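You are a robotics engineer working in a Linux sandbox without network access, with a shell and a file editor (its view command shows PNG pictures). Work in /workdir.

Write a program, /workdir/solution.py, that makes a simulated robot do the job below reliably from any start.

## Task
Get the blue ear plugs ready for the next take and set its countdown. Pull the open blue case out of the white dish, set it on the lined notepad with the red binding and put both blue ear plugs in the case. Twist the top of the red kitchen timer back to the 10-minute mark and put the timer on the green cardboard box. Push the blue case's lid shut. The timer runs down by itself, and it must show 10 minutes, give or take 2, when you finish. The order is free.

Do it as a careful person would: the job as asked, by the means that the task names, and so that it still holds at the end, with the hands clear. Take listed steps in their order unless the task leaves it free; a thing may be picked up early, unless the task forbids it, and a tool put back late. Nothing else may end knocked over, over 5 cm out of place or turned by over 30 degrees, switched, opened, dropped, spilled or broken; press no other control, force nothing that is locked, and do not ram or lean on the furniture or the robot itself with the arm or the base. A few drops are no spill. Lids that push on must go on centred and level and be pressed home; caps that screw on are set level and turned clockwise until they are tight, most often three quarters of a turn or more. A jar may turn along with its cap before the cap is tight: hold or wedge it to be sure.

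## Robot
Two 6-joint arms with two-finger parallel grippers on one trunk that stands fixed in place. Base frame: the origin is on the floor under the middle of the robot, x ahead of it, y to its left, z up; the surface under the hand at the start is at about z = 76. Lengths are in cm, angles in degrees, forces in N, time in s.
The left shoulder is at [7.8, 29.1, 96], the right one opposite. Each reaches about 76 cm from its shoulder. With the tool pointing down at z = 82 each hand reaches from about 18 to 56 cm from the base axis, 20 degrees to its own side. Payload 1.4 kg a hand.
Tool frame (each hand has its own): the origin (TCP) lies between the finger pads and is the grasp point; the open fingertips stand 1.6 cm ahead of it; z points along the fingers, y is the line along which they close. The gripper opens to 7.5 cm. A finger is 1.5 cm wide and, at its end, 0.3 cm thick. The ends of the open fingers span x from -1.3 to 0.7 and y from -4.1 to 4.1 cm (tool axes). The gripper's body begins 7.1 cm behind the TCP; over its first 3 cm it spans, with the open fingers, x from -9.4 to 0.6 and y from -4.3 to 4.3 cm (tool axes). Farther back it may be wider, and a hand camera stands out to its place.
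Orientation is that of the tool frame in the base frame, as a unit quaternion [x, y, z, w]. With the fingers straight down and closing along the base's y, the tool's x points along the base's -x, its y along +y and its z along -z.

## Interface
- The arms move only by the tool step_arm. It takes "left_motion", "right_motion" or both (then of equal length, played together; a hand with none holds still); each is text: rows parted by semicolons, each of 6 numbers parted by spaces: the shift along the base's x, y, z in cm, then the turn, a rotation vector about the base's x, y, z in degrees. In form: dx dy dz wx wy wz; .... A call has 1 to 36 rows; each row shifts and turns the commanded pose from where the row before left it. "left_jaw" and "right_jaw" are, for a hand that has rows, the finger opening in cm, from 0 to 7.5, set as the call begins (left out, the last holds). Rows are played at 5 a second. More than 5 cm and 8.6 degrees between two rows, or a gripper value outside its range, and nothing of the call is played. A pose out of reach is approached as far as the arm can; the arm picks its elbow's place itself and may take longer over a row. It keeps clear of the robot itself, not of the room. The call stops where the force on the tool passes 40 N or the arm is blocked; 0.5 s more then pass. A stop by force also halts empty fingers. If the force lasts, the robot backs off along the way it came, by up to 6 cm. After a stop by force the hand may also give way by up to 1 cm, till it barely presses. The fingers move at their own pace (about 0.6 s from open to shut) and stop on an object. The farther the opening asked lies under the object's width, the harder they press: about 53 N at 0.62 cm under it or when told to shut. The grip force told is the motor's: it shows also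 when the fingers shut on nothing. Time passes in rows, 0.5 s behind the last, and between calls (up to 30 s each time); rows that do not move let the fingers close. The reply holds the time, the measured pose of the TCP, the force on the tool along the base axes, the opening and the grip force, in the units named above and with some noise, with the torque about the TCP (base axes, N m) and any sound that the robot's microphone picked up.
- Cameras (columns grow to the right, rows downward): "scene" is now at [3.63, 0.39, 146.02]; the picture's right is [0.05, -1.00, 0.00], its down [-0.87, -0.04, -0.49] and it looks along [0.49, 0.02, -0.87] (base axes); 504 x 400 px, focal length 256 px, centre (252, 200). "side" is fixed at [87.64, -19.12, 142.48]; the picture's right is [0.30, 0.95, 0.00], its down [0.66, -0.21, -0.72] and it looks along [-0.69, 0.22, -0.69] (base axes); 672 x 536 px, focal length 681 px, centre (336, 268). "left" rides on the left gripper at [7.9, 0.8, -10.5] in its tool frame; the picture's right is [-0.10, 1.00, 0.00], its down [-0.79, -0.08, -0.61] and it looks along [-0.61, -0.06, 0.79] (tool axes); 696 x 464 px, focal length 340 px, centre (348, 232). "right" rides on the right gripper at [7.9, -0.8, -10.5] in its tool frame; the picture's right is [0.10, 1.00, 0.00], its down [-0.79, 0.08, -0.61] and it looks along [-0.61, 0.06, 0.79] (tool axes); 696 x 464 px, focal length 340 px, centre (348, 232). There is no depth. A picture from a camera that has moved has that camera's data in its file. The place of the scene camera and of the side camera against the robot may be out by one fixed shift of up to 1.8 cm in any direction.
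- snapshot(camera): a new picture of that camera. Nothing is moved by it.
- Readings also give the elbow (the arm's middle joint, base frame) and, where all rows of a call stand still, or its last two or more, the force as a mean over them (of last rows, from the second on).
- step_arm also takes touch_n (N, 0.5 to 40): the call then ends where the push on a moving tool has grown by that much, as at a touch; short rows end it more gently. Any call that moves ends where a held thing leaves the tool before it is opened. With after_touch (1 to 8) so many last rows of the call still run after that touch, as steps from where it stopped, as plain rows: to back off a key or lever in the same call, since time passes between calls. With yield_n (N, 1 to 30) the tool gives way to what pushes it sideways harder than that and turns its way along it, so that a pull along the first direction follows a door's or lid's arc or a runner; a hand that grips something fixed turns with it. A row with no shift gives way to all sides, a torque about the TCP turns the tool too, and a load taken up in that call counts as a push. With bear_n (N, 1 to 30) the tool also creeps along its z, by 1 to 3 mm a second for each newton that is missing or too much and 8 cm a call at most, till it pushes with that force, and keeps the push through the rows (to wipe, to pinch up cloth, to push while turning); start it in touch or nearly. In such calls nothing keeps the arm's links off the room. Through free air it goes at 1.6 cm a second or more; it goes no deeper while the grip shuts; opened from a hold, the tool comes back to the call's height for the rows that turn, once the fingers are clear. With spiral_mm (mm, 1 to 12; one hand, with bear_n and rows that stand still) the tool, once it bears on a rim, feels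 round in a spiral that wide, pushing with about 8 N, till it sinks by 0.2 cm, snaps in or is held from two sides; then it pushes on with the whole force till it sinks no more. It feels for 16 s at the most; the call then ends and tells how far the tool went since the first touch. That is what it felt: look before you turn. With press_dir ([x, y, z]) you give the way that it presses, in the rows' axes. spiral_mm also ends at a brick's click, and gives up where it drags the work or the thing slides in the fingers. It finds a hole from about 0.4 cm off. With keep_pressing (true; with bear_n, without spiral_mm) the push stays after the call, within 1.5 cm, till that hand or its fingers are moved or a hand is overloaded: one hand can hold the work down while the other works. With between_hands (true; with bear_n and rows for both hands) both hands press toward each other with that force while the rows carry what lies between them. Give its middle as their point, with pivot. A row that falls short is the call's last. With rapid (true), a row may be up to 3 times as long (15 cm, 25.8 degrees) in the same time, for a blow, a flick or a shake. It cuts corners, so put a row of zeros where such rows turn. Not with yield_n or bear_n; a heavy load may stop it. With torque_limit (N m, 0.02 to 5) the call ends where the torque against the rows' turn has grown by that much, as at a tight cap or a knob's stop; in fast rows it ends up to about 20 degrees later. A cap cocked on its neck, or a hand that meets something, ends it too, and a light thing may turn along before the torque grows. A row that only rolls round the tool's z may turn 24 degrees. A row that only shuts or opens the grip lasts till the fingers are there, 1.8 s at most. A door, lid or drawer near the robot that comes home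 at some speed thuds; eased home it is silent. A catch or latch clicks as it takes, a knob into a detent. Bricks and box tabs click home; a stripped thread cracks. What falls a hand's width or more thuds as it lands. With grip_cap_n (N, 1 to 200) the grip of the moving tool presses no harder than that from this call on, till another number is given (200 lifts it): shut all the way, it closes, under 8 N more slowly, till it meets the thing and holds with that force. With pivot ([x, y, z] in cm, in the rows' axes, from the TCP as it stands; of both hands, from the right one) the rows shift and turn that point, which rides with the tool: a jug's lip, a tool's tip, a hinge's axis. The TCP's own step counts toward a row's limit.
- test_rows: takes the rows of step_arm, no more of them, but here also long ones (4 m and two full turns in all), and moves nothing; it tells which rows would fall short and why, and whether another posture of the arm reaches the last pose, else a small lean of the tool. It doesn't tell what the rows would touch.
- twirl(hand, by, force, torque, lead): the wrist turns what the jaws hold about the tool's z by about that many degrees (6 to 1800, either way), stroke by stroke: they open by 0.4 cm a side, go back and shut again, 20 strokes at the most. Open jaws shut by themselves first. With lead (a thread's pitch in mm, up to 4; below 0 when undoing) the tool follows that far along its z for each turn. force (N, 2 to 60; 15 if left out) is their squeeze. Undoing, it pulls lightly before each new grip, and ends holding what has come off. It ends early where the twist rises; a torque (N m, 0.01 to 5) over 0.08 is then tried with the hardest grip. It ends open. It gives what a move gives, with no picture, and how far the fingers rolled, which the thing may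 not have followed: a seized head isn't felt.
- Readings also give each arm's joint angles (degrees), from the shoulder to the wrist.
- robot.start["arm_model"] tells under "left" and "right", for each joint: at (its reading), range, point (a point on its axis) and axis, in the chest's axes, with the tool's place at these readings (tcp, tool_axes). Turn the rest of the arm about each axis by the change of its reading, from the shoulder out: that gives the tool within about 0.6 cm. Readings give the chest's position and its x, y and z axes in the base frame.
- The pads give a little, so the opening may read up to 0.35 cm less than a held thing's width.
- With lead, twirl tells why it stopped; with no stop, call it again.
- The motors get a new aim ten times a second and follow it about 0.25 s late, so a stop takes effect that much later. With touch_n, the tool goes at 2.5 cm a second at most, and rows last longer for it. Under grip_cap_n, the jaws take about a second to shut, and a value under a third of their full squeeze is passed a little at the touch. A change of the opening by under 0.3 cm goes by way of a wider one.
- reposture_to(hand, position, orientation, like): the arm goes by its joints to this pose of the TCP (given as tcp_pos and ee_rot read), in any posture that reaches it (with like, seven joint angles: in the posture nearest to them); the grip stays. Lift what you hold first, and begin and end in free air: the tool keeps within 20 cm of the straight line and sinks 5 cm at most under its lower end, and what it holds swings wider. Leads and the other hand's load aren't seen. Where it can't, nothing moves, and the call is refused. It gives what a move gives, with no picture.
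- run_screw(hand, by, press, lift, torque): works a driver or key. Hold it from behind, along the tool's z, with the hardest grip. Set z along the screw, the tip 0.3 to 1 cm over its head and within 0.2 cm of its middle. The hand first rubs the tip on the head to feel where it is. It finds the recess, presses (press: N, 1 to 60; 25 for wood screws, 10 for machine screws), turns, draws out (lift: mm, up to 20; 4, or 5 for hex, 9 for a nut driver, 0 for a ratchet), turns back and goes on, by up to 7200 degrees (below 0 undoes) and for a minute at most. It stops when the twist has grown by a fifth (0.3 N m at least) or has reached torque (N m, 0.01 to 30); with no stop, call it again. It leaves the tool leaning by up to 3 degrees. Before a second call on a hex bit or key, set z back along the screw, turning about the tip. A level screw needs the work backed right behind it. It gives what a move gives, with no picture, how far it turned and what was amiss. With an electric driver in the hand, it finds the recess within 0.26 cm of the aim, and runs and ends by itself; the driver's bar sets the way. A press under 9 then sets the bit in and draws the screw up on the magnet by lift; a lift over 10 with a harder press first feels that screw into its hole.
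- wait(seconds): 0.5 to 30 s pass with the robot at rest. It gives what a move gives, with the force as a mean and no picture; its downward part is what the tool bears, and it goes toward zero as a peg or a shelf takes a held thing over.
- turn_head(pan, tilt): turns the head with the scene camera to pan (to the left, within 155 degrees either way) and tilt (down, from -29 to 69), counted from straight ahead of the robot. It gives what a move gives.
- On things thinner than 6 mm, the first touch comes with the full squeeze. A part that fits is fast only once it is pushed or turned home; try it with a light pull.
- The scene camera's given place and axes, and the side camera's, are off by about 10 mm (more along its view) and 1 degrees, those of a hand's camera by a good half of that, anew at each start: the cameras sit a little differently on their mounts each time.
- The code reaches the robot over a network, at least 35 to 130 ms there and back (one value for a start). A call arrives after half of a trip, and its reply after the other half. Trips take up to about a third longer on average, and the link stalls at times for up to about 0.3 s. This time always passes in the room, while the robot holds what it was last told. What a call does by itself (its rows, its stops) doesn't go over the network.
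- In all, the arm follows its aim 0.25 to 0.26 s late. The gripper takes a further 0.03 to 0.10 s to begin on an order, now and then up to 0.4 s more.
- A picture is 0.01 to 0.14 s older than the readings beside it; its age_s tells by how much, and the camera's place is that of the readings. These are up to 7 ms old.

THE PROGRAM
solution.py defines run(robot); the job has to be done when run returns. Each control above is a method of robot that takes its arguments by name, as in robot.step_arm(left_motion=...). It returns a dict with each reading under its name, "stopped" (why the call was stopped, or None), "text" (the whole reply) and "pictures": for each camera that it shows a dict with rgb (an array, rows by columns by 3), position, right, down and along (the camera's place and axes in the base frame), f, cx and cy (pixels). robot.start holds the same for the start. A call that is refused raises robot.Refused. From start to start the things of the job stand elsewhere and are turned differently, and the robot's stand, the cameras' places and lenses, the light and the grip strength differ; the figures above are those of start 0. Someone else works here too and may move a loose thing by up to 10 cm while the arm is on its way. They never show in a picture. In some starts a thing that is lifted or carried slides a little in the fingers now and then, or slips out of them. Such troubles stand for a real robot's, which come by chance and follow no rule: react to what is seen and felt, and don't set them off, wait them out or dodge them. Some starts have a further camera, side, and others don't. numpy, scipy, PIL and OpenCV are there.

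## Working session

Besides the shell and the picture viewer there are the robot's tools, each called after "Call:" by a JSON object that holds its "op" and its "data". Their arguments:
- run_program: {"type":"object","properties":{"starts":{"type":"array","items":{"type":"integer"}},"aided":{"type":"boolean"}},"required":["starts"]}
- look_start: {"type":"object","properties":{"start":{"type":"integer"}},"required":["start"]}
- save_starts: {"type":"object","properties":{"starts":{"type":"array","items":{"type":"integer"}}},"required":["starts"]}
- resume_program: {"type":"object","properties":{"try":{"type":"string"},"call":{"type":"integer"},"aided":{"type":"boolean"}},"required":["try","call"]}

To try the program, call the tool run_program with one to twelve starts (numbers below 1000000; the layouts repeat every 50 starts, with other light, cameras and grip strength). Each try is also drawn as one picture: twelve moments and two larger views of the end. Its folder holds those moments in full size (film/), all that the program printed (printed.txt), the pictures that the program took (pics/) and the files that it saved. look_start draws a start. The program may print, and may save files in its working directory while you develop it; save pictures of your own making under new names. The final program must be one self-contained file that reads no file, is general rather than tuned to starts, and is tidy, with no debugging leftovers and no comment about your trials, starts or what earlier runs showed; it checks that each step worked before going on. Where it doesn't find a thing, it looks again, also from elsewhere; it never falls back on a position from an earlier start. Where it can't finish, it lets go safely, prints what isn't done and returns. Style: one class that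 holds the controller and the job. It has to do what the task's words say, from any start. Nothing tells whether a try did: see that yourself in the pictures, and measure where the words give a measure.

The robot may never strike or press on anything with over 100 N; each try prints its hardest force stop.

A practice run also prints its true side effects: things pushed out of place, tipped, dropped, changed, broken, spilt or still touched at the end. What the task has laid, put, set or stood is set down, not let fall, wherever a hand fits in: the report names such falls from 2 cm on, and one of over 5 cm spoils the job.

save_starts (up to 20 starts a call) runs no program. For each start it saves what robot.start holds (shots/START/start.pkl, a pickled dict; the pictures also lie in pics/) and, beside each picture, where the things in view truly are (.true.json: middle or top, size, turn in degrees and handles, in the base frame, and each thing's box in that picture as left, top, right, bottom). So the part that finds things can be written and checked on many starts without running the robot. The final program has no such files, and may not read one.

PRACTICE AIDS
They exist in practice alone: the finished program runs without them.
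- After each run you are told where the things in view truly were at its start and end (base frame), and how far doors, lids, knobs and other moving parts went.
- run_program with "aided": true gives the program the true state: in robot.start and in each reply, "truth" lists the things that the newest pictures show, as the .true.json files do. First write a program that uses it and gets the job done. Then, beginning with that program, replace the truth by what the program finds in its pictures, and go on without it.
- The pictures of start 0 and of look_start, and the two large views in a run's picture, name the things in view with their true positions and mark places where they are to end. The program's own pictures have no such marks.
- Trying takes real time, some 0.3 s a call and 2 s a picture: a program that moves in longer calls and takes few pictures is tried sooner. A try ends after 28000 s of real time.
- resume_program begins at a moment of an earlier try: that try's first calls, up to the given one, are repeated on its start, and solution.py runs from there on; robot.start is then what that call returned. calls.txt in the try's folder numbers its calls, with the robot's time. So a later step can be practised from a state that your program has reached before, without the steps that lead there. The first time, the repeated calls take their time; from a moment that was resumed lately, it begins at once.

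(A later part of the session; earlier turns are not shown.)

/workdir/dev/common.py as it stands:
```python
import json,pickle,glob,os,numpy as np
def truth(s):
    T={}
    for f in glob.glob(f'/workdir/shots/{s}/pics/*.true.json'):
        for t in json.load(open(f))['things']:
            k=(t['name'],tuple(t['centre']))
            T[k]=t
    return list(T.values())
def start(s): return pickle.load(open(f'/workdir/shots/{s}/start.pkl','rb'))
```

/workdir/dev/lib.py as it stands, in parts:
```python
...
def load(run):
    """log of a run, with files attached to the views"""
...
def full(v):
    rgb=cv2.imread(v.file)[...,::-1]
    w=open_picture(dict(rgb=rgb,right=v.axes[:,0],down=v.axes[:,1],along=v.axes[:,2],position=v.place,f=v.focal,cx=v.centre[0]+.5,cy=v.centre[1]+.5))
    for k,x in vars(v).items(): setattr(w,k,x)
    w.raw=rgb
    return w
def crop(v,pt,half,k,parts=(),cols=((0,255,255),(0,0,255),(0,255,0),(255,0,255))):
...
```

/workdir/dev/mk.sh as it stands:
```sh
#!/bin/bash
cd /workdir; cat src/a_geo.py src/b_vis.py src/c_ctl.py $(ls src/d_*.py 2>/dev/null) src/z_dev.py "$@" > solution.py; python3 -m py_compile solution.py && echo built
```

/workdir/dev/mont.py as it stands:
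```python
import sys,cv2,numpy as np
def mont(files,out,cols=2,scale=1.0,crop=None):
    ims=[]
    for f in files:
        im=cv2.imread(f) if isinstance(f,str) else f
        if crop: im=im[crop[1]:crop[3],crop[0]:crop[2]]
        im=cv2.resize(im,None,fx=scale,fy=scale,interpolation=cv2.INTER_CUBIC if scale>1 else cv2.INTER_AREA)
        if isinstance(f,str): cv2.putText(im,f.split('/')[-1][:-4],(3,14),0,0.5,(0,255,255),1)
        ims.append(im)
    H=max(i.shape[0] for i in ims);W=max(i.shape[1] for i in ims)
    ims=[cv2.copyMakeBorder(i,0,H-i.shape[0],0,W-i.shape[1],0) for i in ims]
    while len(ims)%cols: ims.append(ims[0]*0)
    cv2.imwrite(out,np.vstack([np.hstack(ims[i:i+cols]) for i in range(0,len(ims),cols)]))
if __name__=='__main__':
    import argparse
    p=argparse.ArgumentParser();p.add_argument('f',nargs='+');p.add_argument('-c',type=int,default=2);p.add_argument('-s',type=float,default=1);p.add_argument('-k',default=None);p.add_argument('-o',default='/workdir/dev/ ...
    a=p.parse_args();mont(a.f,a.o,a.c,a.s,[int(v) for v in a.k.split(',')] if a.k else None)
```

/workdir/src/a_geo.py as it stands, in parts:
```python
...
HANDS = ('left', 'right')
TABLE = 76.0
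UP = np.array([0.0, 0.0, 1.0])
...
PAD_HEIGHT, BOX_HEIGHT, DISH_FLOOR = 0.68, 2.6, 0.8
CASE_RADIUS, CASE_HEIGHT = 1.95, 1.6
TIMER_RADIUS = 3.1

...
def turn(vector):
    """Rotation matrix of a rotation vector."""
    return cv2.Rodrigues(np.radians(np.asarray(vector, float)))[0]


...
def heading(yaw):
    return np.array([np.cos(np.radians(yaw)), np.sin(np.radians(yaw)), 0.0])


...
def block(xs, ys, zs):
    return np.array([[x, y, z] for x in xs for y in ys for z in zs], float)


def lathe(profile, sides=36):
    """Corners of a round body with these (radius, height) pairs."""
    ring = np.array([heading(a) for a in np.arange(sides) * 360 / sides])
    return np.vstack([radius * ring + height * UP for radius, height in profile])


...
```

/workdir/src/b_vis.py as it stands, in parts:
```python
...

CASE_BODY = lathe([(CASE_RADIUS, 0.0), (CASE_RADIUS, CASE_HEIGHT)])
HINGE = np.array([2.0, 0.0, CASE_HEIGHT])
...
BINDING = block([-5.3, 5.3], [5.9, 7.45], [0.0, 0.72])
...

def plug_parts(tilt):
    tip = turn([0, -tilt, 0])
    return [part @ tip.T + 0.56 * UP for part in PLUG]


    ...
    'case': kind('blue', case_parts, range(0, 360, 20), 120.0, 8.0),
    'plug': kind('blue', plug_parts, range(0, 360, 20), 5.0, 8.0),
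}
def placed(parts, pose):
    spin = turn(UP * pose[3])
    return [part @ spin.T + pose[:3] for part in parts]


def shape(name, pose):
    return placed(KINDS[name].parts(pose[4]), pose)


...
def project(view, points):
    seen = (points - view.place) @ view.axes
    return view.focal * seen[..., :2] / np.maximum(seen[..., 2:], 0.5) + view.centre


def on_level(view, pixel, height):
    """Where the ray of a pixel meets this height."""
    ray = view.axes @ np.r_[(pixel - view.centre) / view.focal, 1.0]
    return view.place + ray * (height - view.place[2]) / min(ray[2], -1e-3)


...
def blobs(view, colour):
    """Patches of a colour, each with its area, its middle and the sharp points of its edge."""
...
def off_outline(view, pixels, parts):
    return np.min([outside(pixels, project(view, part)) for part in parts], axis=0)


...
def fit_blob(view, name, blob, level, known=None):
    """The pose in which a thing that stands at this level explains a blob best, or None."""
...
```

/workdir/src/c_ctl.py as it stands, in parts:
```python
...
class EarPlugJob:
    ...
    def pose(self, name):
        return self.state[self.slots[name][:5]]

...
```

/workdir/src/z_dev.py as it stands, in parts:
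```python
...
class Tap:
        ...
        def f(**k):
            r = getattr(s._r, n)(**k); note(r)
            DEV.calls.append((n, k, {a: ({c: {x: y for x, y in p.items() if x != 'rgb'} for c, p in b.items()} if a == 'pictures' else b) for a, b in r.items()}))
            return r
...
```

View /workdir/dev/m.png

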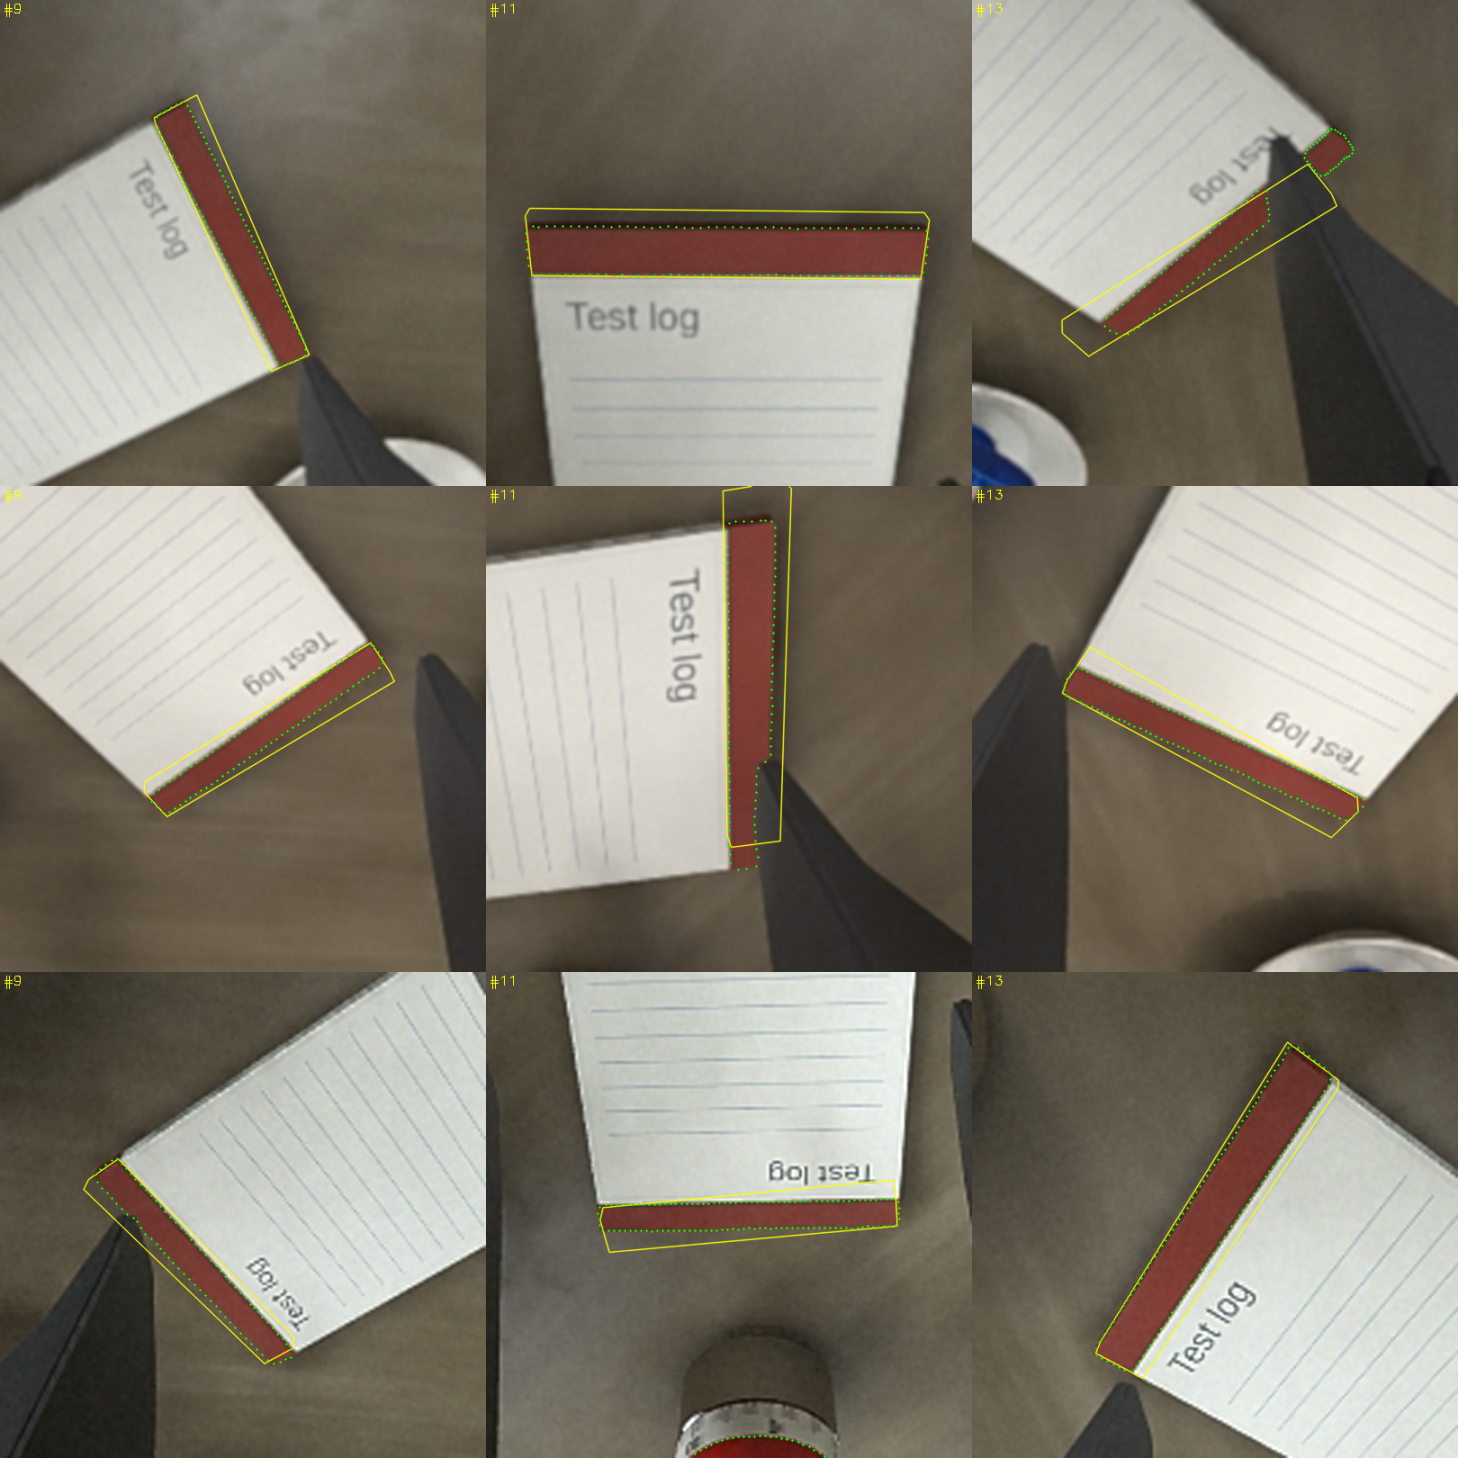

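```bash
cd /workdir/dev; cat > t.py <<'EOF'
from lib import *
ims=[]
for r,ns in (('006_start25',(17,19,21,23)),('006_start3',(17,19,23,25)),('006_start22',(19,21,23,27))):
    L=load(r)
    for n in ns:
        v=L['by'][n]; p=v.found['case'].pose
        ims.append(crop(v,p[:3]+[-1,0,2],70,3,[shape('case',p)] if r!='006_start22' else []))
mont(ims,'m.png',4,1)
EOF
python3 t.py
```

```text
(no output)
```

View /workdir/dev/m.png

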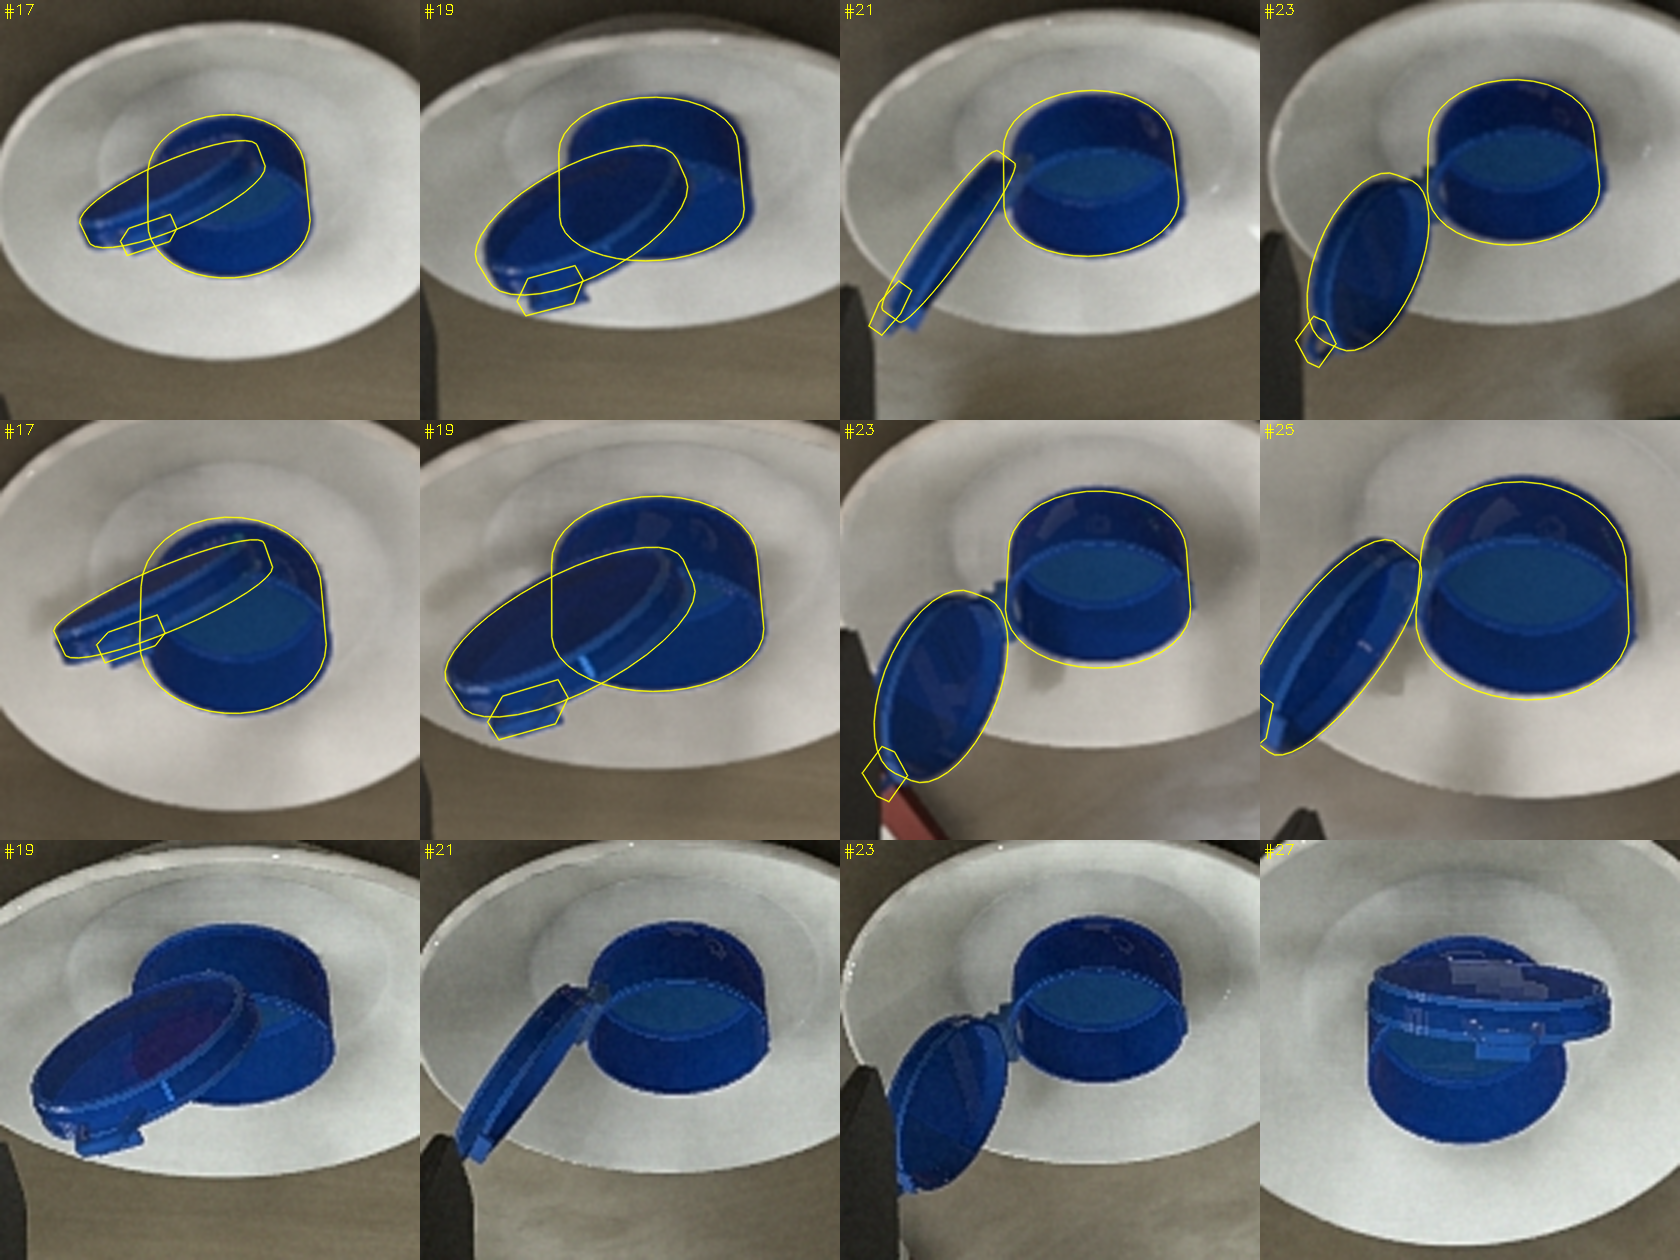

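```bash
cd /workdir/dev; export OMP_NUM_THREADS=1; cat > shp.py <<'EOF'
from lib import *
from scipy.optimize import least_squares
from scipy.sparse import lil_matrix
Ls=[load(r) for r in ('006_start25','006_start3','006_start22')]
def refine(items,parts,q0,sq,zs=0.15,bend=None,tag=''):
    # items: (view, edge, pose, level)
    q0=np.array(q0,float);nq=len(q0)
    x0=np.r_[q0,np.concatenate([np.r_[p,0] for _,_,p,_ in items])]
    if bend is not None: x0[nq+4::6]=bend
    def res(x):
        out=[(x[:nq]-q0)/sq]
        for i,(v,e,p,l) in enumerate(items):
            y=x[nq+6*i:nq+6*i+6]
            r=off_outline(v,e,placed(parts(x[:nq],y[4]),y))-y[5]
            out+= [np.sign(r)*np.sqrt(np.log1p((r/0.7)**2))*np.sqrt(30/len(e)),[(y[2]-l)/zs,y[5]/0.3,(y[4]-x0[nq+6*i+4])/(0.3 if bend is not None else 5),(y[3]-p[3])/30]]
        return np.concatenate(out)
    S=lil_matrix((len(res(x0)),len(x0)),dtype=int);S[:,:nq]=1;k=nq
    for i,(v,e,p,l) in enumerate(items): S[k:k+len(e)+4,nq+6*i:nq+6*i+6]=1;k+=len(e)+4
    s=least_squares(res,x0,jac_sparsity=S,diff_step=None,x_scale='jac',max_nfev=40)
    rr=np.concatenate([off_outline(v,e,placed(parts(s.x[:nq],y[4]),y))-y[5] for (v,e,p,l),y in zip(items,s.x[nq:].reshape(-1,6))])
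    print(tag,len(items),np.round(s.x[:nq],3).tolist(),'med',np.median(abs(rr)).round(2),'share',np.mean(abs(rr)<1.2).round(2),'bias',s.x[nq+5::6].mean().round(2),'z',np.mean(s.x[nq+2::6]-[i[3] for i in items]).round(2))
    return s.x[:nq],s.x[nq:].reshape(-1,6)
def items(name,level,mind=0,maxd=30,nmax=30):
    o=[(v,v.found[name].blob.edge,v.found[name].pose,level) for L in Ls for v in L['views'] if v.camera!='scene' and name in v.found and np.linalg.norm(v.place-v.found[name].pose[:3])<maxd]
    return o[::len(o)//nmax+1]
def case(q,a):
    r,h,hx,hz,lr,l0,l1,tx,ty,t0,t1,ux,uy,u0,u1,rb,lr2=q
    sw=turn([0,a,0]);H=np.array([hx,0,hz])
    return [lathe([(rb,0),(r,0.15),(r,h)])]+[(p-H)@sw.T+H for p in (lathe([(lr,l0),(lr,l1-0.1),(lr2,l1)]),block([-1.9,-tx],[-ty,ty],[t0,t1]))]+[block([1.8,ux],[-uy,uy],[u0,u1])]
def plug(q,t):
    tip=turn([0,-t,0])
    P=[lathe(pr,14)[:,[2,0,1]] for pr in ([(q[0],1.3),(q[1],1.1),(q[2],0.85),(q[3],q[4])],[(q[5],q[4]),(q[6],0.3),(q[7],q[8])],[(q[9],q[8]),(q[10],q[11])])]
    return [p@tip.T+0.56*UP for p in P]
if __name__=='__main__':
    it=items('case',76.8,maxd=26);q,Y=refine(it,case,[1.95,1.6,2.05,1.6,2,1.6,2.0,2.4,.45,1.6,1.8,2.2,.45,1.4,1.7,1.85,1.9],0.3,bend=120,tag='case')
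    ims=[crop(v,y[:3]+[-1,0,2],70,3,[placed(case(q,y[4]),y)]) for (v,_,_,_),y in list(zip(it,Y))[::2][:8]]
    it=items('plug',76,maxd=20);q,Y=refine(it,plug,[.15,.37,.46,.52,.6,.35,.53,.58,0,.27,.27,-1.3],0.2,tag='plug');print(Y[:,4])
    ims+=[crop(v,y[:3]+[0,0,.5],35,6,[placed(plug(q,y[4]),y)]) for (v,_,_,_),y in list(zip(it,Y))[::2][:8]]
    mont(ims,'m.png',4,0.9)
    refine(items('timer',76,maxd=26),lambda q,_:[lathe([(q[0],q[1]),(q[2],q[3]),(q[4],q[5]),(q[6],q[7])])],[3.1,5.25,3.0,5.65,2.75,6.02,2.0,6.25],0.3,zs=.08,bend=0,tag='timer')
    refine(items('dish',76,maxd=40),lambda q,_:[lathe([(q[0],0),(q[1],q[2]),(q[1],q[3])])],[3,5.53,2.1,2.4],0.3,zs=.08,bend=0,tag='dish')
    refine(items('box',76,maxd=40),lambda q,_:[block([-q[0],q[0]],[-q[1],q[1]],[q[2],q[3]])],[3,4.5,0,2.6],0.3,zs=.08,bend=0,tag='box')
    it=[]
    for L in Ls:
        for n in (9,11,13):
            v=full(L['by'][n]); p=L['state'][L['slots']['notepad'][:5]];c=project(v,placed([BINDING],p)[0].mean(0))
            b=min([b for b in blobs(v,'red') if b.area>100],key=lambda b:np.linalg.norm(b.middle-c)); it.append((v,b.edge,p+np.r_[on_level(v,b.middle,76.7)-on_level(v,c,76.7),0,0],76))
    refine(it,lambda q,_:[block([-q[0],q[0]],[q[1],7.45],[0.72])],[5.3,6],0.3,zs=.08,bend=0,tag='binding')
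EOF
time python3 shp.py
```

```text
case 18 [1.91, 1.619, 2.081, 1.613, 1.884, 1.54, 2.085, 2.323, 0.437, 1.512, 1.858, 2.336, 0.619, 1.424, 1.806, 1.857, 1.793] med 0.16 share 0.98 bias -0.0 z 0.0
plug 27 [0.128, 0.319, 0.448, 0.487, 0.615, 0.238, 0.473, 0.592, -0.072, 0.266, 0.295, -1.246] med 0.24 share 0.95 bias -0.0 z 0.0
[-7.51 -1.93 -4.96  1.3  -0.98 -5.7   3.32 -1.65 -4.53 -7.41 -5.07  0.15 -6.69 -6.74  9.39 -2.82 -8.22 -8.68 -3.22 -4.37 -2.2  -2.64 -3.98 -3.72 -3.1   3.16 -3.9 ]
timer 25 [3.112, 5.21, 3.111, 5.315, 2.82, 5.923, 2.027, 6.3] med 0.15 share 0.94 bias -0.01 z -0.0
dish 17 [2.382, 5.564, 2.226, 2.173] med 0.16 share 0.97 bias -0.0 z 0.0
box 13 [3.016, 4.545, -0.113, 2.474] med 0.13 share 0.87 bias -0.01 z -0.0
binding 9 [5.386, 6.219] med 0.1 share 0.98 bias -0.01 z -0.0
real	0m25.110s
user	0m24.951s
sys	0m0.136s
```

View /workdir/dev/m.png

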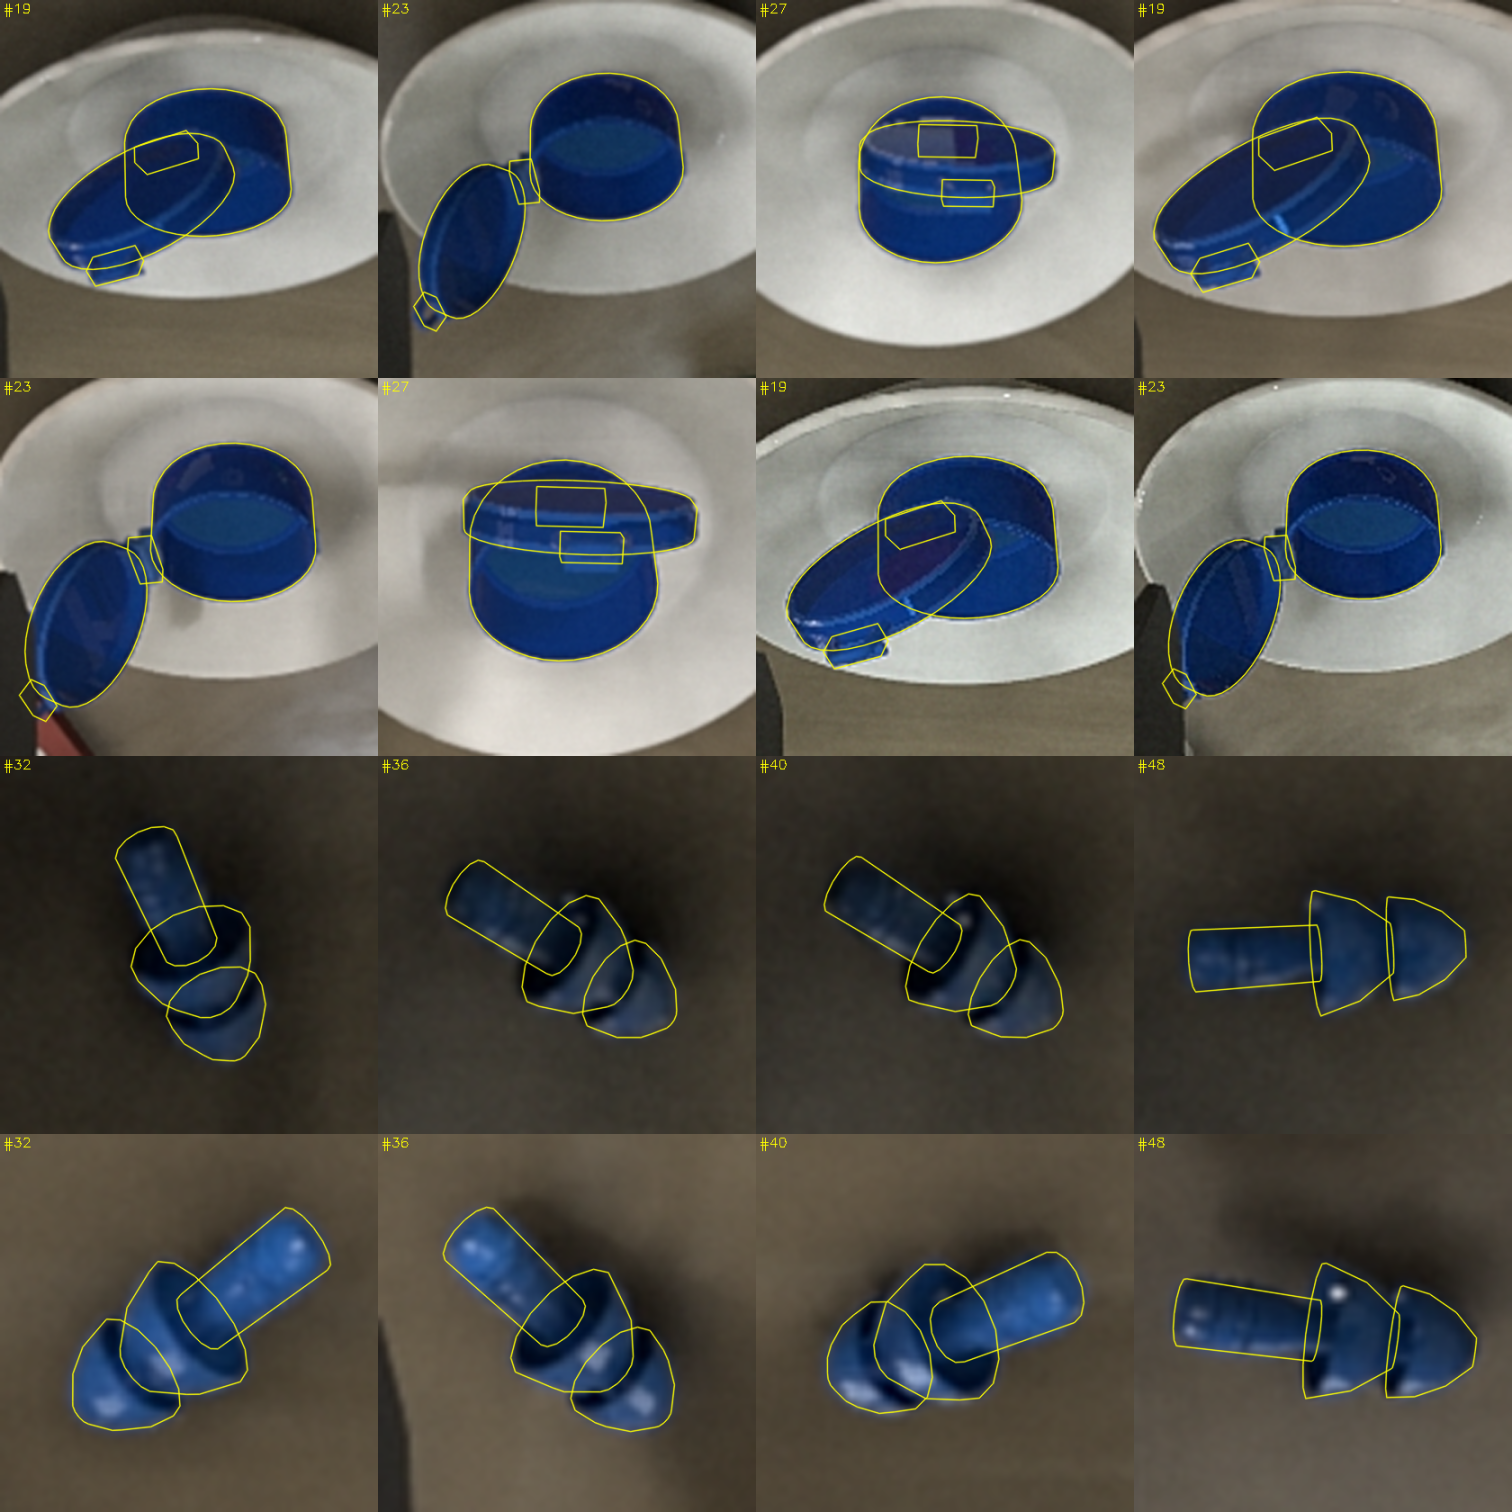

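```bash
cd /workdir; python3 - <<'EOF'
import re
p='src/b_vis.py';s=open(p).read()
a=s.index('CASE_BODY =');b=s.index('def plug_parts')
s=s[:a]+'''CASE_BODY = [lathe([(1.86, 0.0), (CASE_RADIUS, 0.15), (CASE_RADIUS, CASE_HEIGHT)]),
             block([1.8, 2.33], [-0.62, 0.62], [1.42, 1.8])]
HINGE = np.array([2.08, 0.0, CASE_HEIGHT])
LID = [lathe([(1.89, 1.54), (1.89, 1.98), (1.79, LID_TOP)]), block([-1.9, -2.32], [-0.44, 0.44], [1.51, 1.86])]
PLUG = [lathe(profile, 14)[:, [2, 0, 1]] for profile in (
    [(0.13, 1.28), (0.32, 1.08), (0.45, 0.83), (0.49, 0.6)], [(0.24, 0.6), (0.47, 0.28), (0.59, -0.09)],
    [(0.27, -0.09), (0.29, -1.27)])]
BINDING = block([-5.35, 5.35], [6.22, 7.45], [0.72])
SHEET = block([-5.25, 5.25], [-7.4, 6.22], [PAD_HEIGHT])
BOX = block([-3.0, 3.0], [-4.5, 4.5], [0.0, BOX_HEIGHT])
DISH = lathe([(2.4, 0.0), (5.55, 2.25)])
TIMER_CAP = lathe([(TIMER_RADIUS, 5.21), (TIMER_RADIUS, 5.32), (2.82, 5.92), (2.03, TIMER_HEIGHT)])


def case_parts(lid_angle):
    swing = turn([0, lid_angle, 0])
    return CASE_BODY + [(part - HINGE) @ swing.T + HINGE for part in LID]


'''+s[b:]
s=s.replace("range(0, 360, 20), 5.0, 8.0)","range(0, 360, 20), -4.0, 8.0)")
open(p,'w').write(s)
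p='src/a_geo.py';s=open(p).read()
s=s.replace("CASE_RADIUS, CASE_HEIGHT = 1.95, 1.6\nTIMER_RADIUS = 3.1","CASE_RADIUS, CASE_HEIGHT, LID_TOP = 1.91, 1.61, 2.08\nTIMER_RADIUS, TIMER_HEIGHT = 3.11, 6.3")
open(p,'w').write(s)
EOF
cd dev; cat > t.py <<'EOF'
from lib import *
for r in ('006_start25','006_start3','006_start22'):
    L=load(r)
    for h in HANDS:
        M=[m for m in L['moves'] if m[0]==h]
        # until first stop
        k=next((i for i,m in enumerate(M) if not m[5]),len(M)); M=M[:k]
        D=np.array([m[3]-m[1] for m in M]);E=np.array([m[4]-m[3] for m in M])
        print(r,h,len(M))
        for j in range(6):
            o=np.argsort(D[:,j]); print('  J%d'%j,' '.join('%.0f:%.2f'%(D[i,j],E[i,j]) for i in o)[:250])
EOF
python3 t.py
```

```text
006_start25 left 14
  J0 -12:0.36 -12:0.20 -8:0.46 -7:0.64 -2:0.18 -2:0.37 -0:-0.00 0:0.03 2:-0.32 4:0.02 4:-0.33 10:-0.02 21:0.11 37:-0.38
  J1 -19:0.81 -13:0.98 -13:1.97 -9:0.71 -7:0.65 -3:0.49 2:-0.23 2:-0.44 6:-0.21 6:-0.83 8:-0.92 11:-1.01 13:-0.74 22:-0.60
  J2 -24:0.57 -16:0.92 -14:0.25 -10:1.20 -2:0.04 1:0.27 2:0.51 5:-1.00 7:-0.52 11:-0.63 14:-0.28 16:-0.98 19:-0.93 25:-1.85
  J3 -26:0.93 -19:0.42 -19:0.71 -13:0.68 -12:0.94 -11:-0.13 -7:0.12 -4:0.71 -2:0.56 1:0.03 1:-0.25 19:0.18 21:-0.54 24:-0.53
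  J4 -20:0.63 -16:0.19 -12:0.37 -3:0.32 -0:0.03 -0:0.06 -0:0.16 -0:-0.11 -0:0.04 0:0.12 0:0.14 3:-0.02 14:0.14 32:-0.02
  J5 -62:0.25 -49:0.70 -45:0.38 -35:0.29 -34:0.52 -30:0.42 -17:0.30 -0:0.10 -0:-0.11 11:-0.68 21:-0.29 35:0.00 74:-0.11 134:-0.66
006_start25 right 6
  J0 -37:0.41 -0:0.02 3:-0.17 6:-0.27 9:-0.74 19:-0.02
  J1 -18:1.09 -16:0.27 -10:0.91 -3:0.54 3:-0.24 16:-0.32
  J2 -6:0.19 3:-0.65 9:-0.50 14:-1.09 24:-2.97 27:-0.50
  J3 -32:4.24 -27:0.81 -11:0.36 -5:0.57 -4:0.56 -3:0.60
  J4 -1:0.02 -0:0.39 0:-0.06 4:-0.30 4:-0.27 12:-1.51
  J5 -51:0.53 -42:0.56 -28:0.28 -6:0.52 3:-0.30 106:-0.46
006_start3 left 24
  J0 -15:-0.28 -15:0.20 -10:0.20 -10:-0.13 -9:0.19 -9:0.04 -7:0.05 -2:0.27 -1:-0.07 -1:0.04 -1:0.20 -0:0.12 0:-0.12 0:-0.34 2:-0.26 3:-0.32 3:-0.27 4:-0.19 6:-0.27 7:-0.48 10:-0.29 11:-0.54 35:-0.17 41:-0.03
  J1 -22:0.34 -21:0.47 -16:0.67 -13:1.01 -12:1.01 -8:0.66 -8:0.67 -8:0.88 -7:1.00 -2:0.78 0:-0.16 1:-0.47 2:-0.50 4:-0.59 6:-0.84 6:-1.47 6:-0.18 7:-0.54 10:-0.95 15:-0.65 16:-0.75 18:-0.88 28:-1.35 36:-0.04
  J2 -44:1.43 -37:0.45 -36:-0.63 -32:1.41 -22:0.90 -17:0.73 -12:0.84 -10:0.27 -1:0.46 1:-0.31 2:0.97 4:-0.07 4:-0.59 8:-0.17 9:-0.55 11:-0.34 12:-0.56 12:-0.73 15:-0.10 16:-0.63 17:-0.42 21:-0.81 32:0.15 32:-0.37
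  J3 -39:0.48 -34:-0.07 -23:1.03 -18:0.57 -16:0.08 -13:0.04 -11:0.23 -10:0.21 -8:0.32 -8:0.31 -8:-0.39 -3:0.46 -2:-0.02 -1:-0.46 0:-0.26 4:-0.19 4:-0.12 6:0.31 14:-0.40 16:-0.62 18:0.17 26:-0.50 28:-0.73 49:-0.09
  J4 -18:0.29 -12:0.27 -11:-0.06 -10:0.28 -9:0.34 -3:0.42 -2:0.48 -2:0.36 -1:0.25 -1:0.35 -0:0.03 -0:0.19 -0:0.08 -0:0.21 0:-0.17 0:-0.12 0:-0.12 1:-0.21 1:-0.31 2:-0.43 8:-0.42 10:-0.32 10:-0.32 32:-0.58
  J5 -61:0.33 -56:-0.03 -45:0.18 -45:-0.11 -43:0.13 -42:0.09 -36:0.04 -34:-0.11 -33:0.36 -28:-0.07 -26:0.01 -15:-0.15 -15:0.23 -0:0.15 0:-0.23 0:-0.23 3:-0.25 8:-0.24 35:-0.62 42:-0.22 75:-0.55 119:-0.49 121:-0.67 132:-0.25
006_start3 right 12
  J0 -28:0.14 -8:0.15 -6:0.01 -2:0.06 -2:0.19 -2:-0.24 -0:0.09 3:-0.32 5:-0.39 7:-0.32 16:-0.12 25:-0.15
  J1 -23:0.49 -16:0.56 -8:0.61 -6:0.74 -4:1.14 -2:0.85 5:-0.41 7:-0.41 8:-0.49 14:-0.67 16:-0.68 18:-0.67
  J2 -22:0.51 -22:0.44 -11:0.35 -8:0.18 -7:0.66 -3:-0.21 1:-0.07 3:-0.59 7:-0.50 21:-0.96 24:-0.54 31:-0.04
  J3 -34:0.45 -31:0.02 -15:0.65 -6:0.45 -6:0.77 -4:0.35 -4:0.19 -2:0.53 2:-0.29 8:-0.16 27:-0.30 32:-0.39
  J4 -20:0.26 -11:-0.08 -1:0.06 -0:0.13 -0:0.08 -0:-0.20 0:-0.08 2:-0.53 4:-0.53 5:-0.43 12:-0.59 35:-0.19
  J5 -53:0.34 -43:0.21 -32:0.20 -28:0.23 -3:0.14 -2:0.10 -0:-0.14 0:-0.11 1:-0.28 2:-0.04 103:-0.25 105:-0.48
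006_start22 left 22
  J0 -22:0.04 -21:0.11 -13:0.46 -12:-0.08 -10:0.14 -8:0.20 -4:-0.03 -3:0.19 -2:0.19 -1:0.08 -0:0.17 0:-0.26 0:-0.03 3:0.02 4:-0.40 6:-0.17 7:-0.11 7:-0.38 9:-0.10 11:-0.17 32:-0.03 34:0.05
  J1 -21:0.19 -19:0.60 -13:0.30 -13:0.65 -10:0.62 -9:0.43 -9:0.61 -7:0.54 -5:0.57 -2:0.64 -1:0.47 -0:0.15 3:-0.61 7:-0.89 7:-0.71 8:-1.03 9:-0.62 9:-0.45 14:-1.11 14:-0.97 15:-0.92 22:-1.33
  J2 -35:1.07 -23:0.71 -18:0.72 -14:1.38 -13:0.85 -11:0.64 -1:0.30 -0:0.31 1:-0.10 2:-0.07 4:0.41 4:-0.20 5:0.06 8:-0.18 10:-0.23 10:-0.29 11:-0.25 14:0.01 16:-0.17 20:-0.28 25:-0.22 31:-0.14
  J3 -37:0.38 -29:0.29 -19:0.09 -19:0.16 -14:0.06 -11:-0.38 -11:0.28 -9:0.44 -8:0.20 -6:0.23 -5:0.18 -4:0.16 -4:-0.06 -3:-0.13 -2:-0.04 -0:-0.46 2:-0.19 4:-0.05 23:-0.13 23:-0.38 25:-0.09 47:-0.57
  J4 -18:0.32 -14:0.15 -14:-0.16 -12:0.10 -9:0.27 -5:0.37 -2:0.22 -1:0.28 -0:0.35 -0:-0.07 -0:-0.03 -0:-0.05 -0:-0.08 0:-0.02 0:-0.12 0:-0.12 0:-0.09 2:-0.56 9:-0.05 11:0.06 14:-0.40 32:-0.09
  J5 -63:0.27 -56:0.54 -46:0.14 -45:0.25 -44:-0.18 -42:0.26 -33:0.19 -33:0.29 -30:0.15 -30:0.05 -26:0.14 -22:0.27 -0:0.29 -0:0.01 0:-0.02 6:-0.27 9:-0.22 32:-0.01 36:-0.32 75:-0.53 119:-0.65 135:-0.44
006_start22 right 6
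  J0 -38:-0.34 -3:0.29 4:-0.18 6:-0.40 10:-0.71 30:0.04
  J1 -19:0.32 -15:0.60 -8:0.61 -2:0.55 6:-0.53 17:-0.43
  J2 -6:0.20 1:-0.23 5:-0.39 16:-0.35 23:-1.90 28:-0.66
  J3 -30:2.83 -28:0.57 -10:0.72 -6:0.47 -4:0.58 -3:0.28
  J4 -2:0.26 -1:0.28 -0:0.18 4:-0.44 6:-0.22 15:-1.16
  J5 -53:0.66 -43:-0.05 -26:0.24 4:-0.19 4:0.01 105:-0.66
```

```bash
cd /workdir/dev; export OMP_NUM_THREADS=1; cat > t.py <<'EOF'
from lib import *
ims=[];st=[]
for r,ns in (('006_start25',(65,67,71,73)),('006_start3',(67,71,77,79)),('006_start22',(63,67,71,61))):
    L=load(r)
    for n in ns:
        v=full(L['by'][n]); f=fit_blob(v,'timer',v.found['timer'].blob,TABLE); p=f.pose
        ims.append(crop(v,p[:3]+[0,0,4],130,1.5,[shape('timer',p)]))
        a=np.arange(90,270,0.25);z=np.arange(5.6,2.0,-0.0136*1.5)
        P=p[:3]+np.array([heading(x) for x in a])[None]*3.11+z[:,None,None]*UP
        px=project(v,P).astype(np.float32)
        st.append(cv2.remap(v.raw[...,::-1].copy(),px[...,0],px[...,1],cv2.INTER_CUBIC))
        print(r,n,p,v.truth['dial'])
mont(ims,'m.png',4,1);mont(st,'m2.png',2,1)
EOF
python3 t.py | cut -c1-250 | head -5
```

```text
006_start25 65 [ 36.25 -14.61  75.97   0.12   0.  ] {'name': 'dial', 'centre': [36.0, -15.0, 80.8], 'moves': 'turns', 'axis': [0.0, 0.0, -1.0], 'pivot': [36.0, -15.0, 79.9], 'now': 97.1, 'shut_open': [0.0, 355.0]}
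006_start25 67 [ 36.17 -14.61  75.99   1.84   0.  ] {'name': 'dial', 'centre': [36.0, -15.0, 80.8], 'moves': 'turns', 'axis': [0.0, 0.0, -1.0], 'pivot': [36.0, -15.0, 79.9], 'now': 96.9, 'shut_open': [0.0, 355.0]}
006_start25 71 [ 36.07 -14.64  76.04  -2.48   0.  ] {'name': 'dial', 'centre': [36.0, -15.0, 80.8], 'moves': 'turns', 'axis': [0.0, 0.0, -1.0], 'pivot': [36.0, -15.0, 79.9], 'now': 96.6, 'shut_open': [0.0, 355.0]}
006_start25 73 [ 36.1  -14.64  76.03  -3.19   0.  ] {'name': 'dial', 'centre': [36.0, -15.0, 80.8], 'moves': 'turns', 'axis': [0.0, 0.0, -1.0], 'pivot': [36.0, -15.0, 79.9], 'now': 96.5, 'shut_open': [0.0, 355.0]}
006_start3 67 [ 40.6  -10.02  75.98   3.14   0.  ] {'name': 'dial', 'centre': [41.0, -10.0, 80.8], 'moves': 'turns', 'axis': [0.0, 0.0, -1.0], 'pivot': [41.0, -10.0, 79.9], 'now': 96.6, 'shut_open': [0.0, 355.0]}
```

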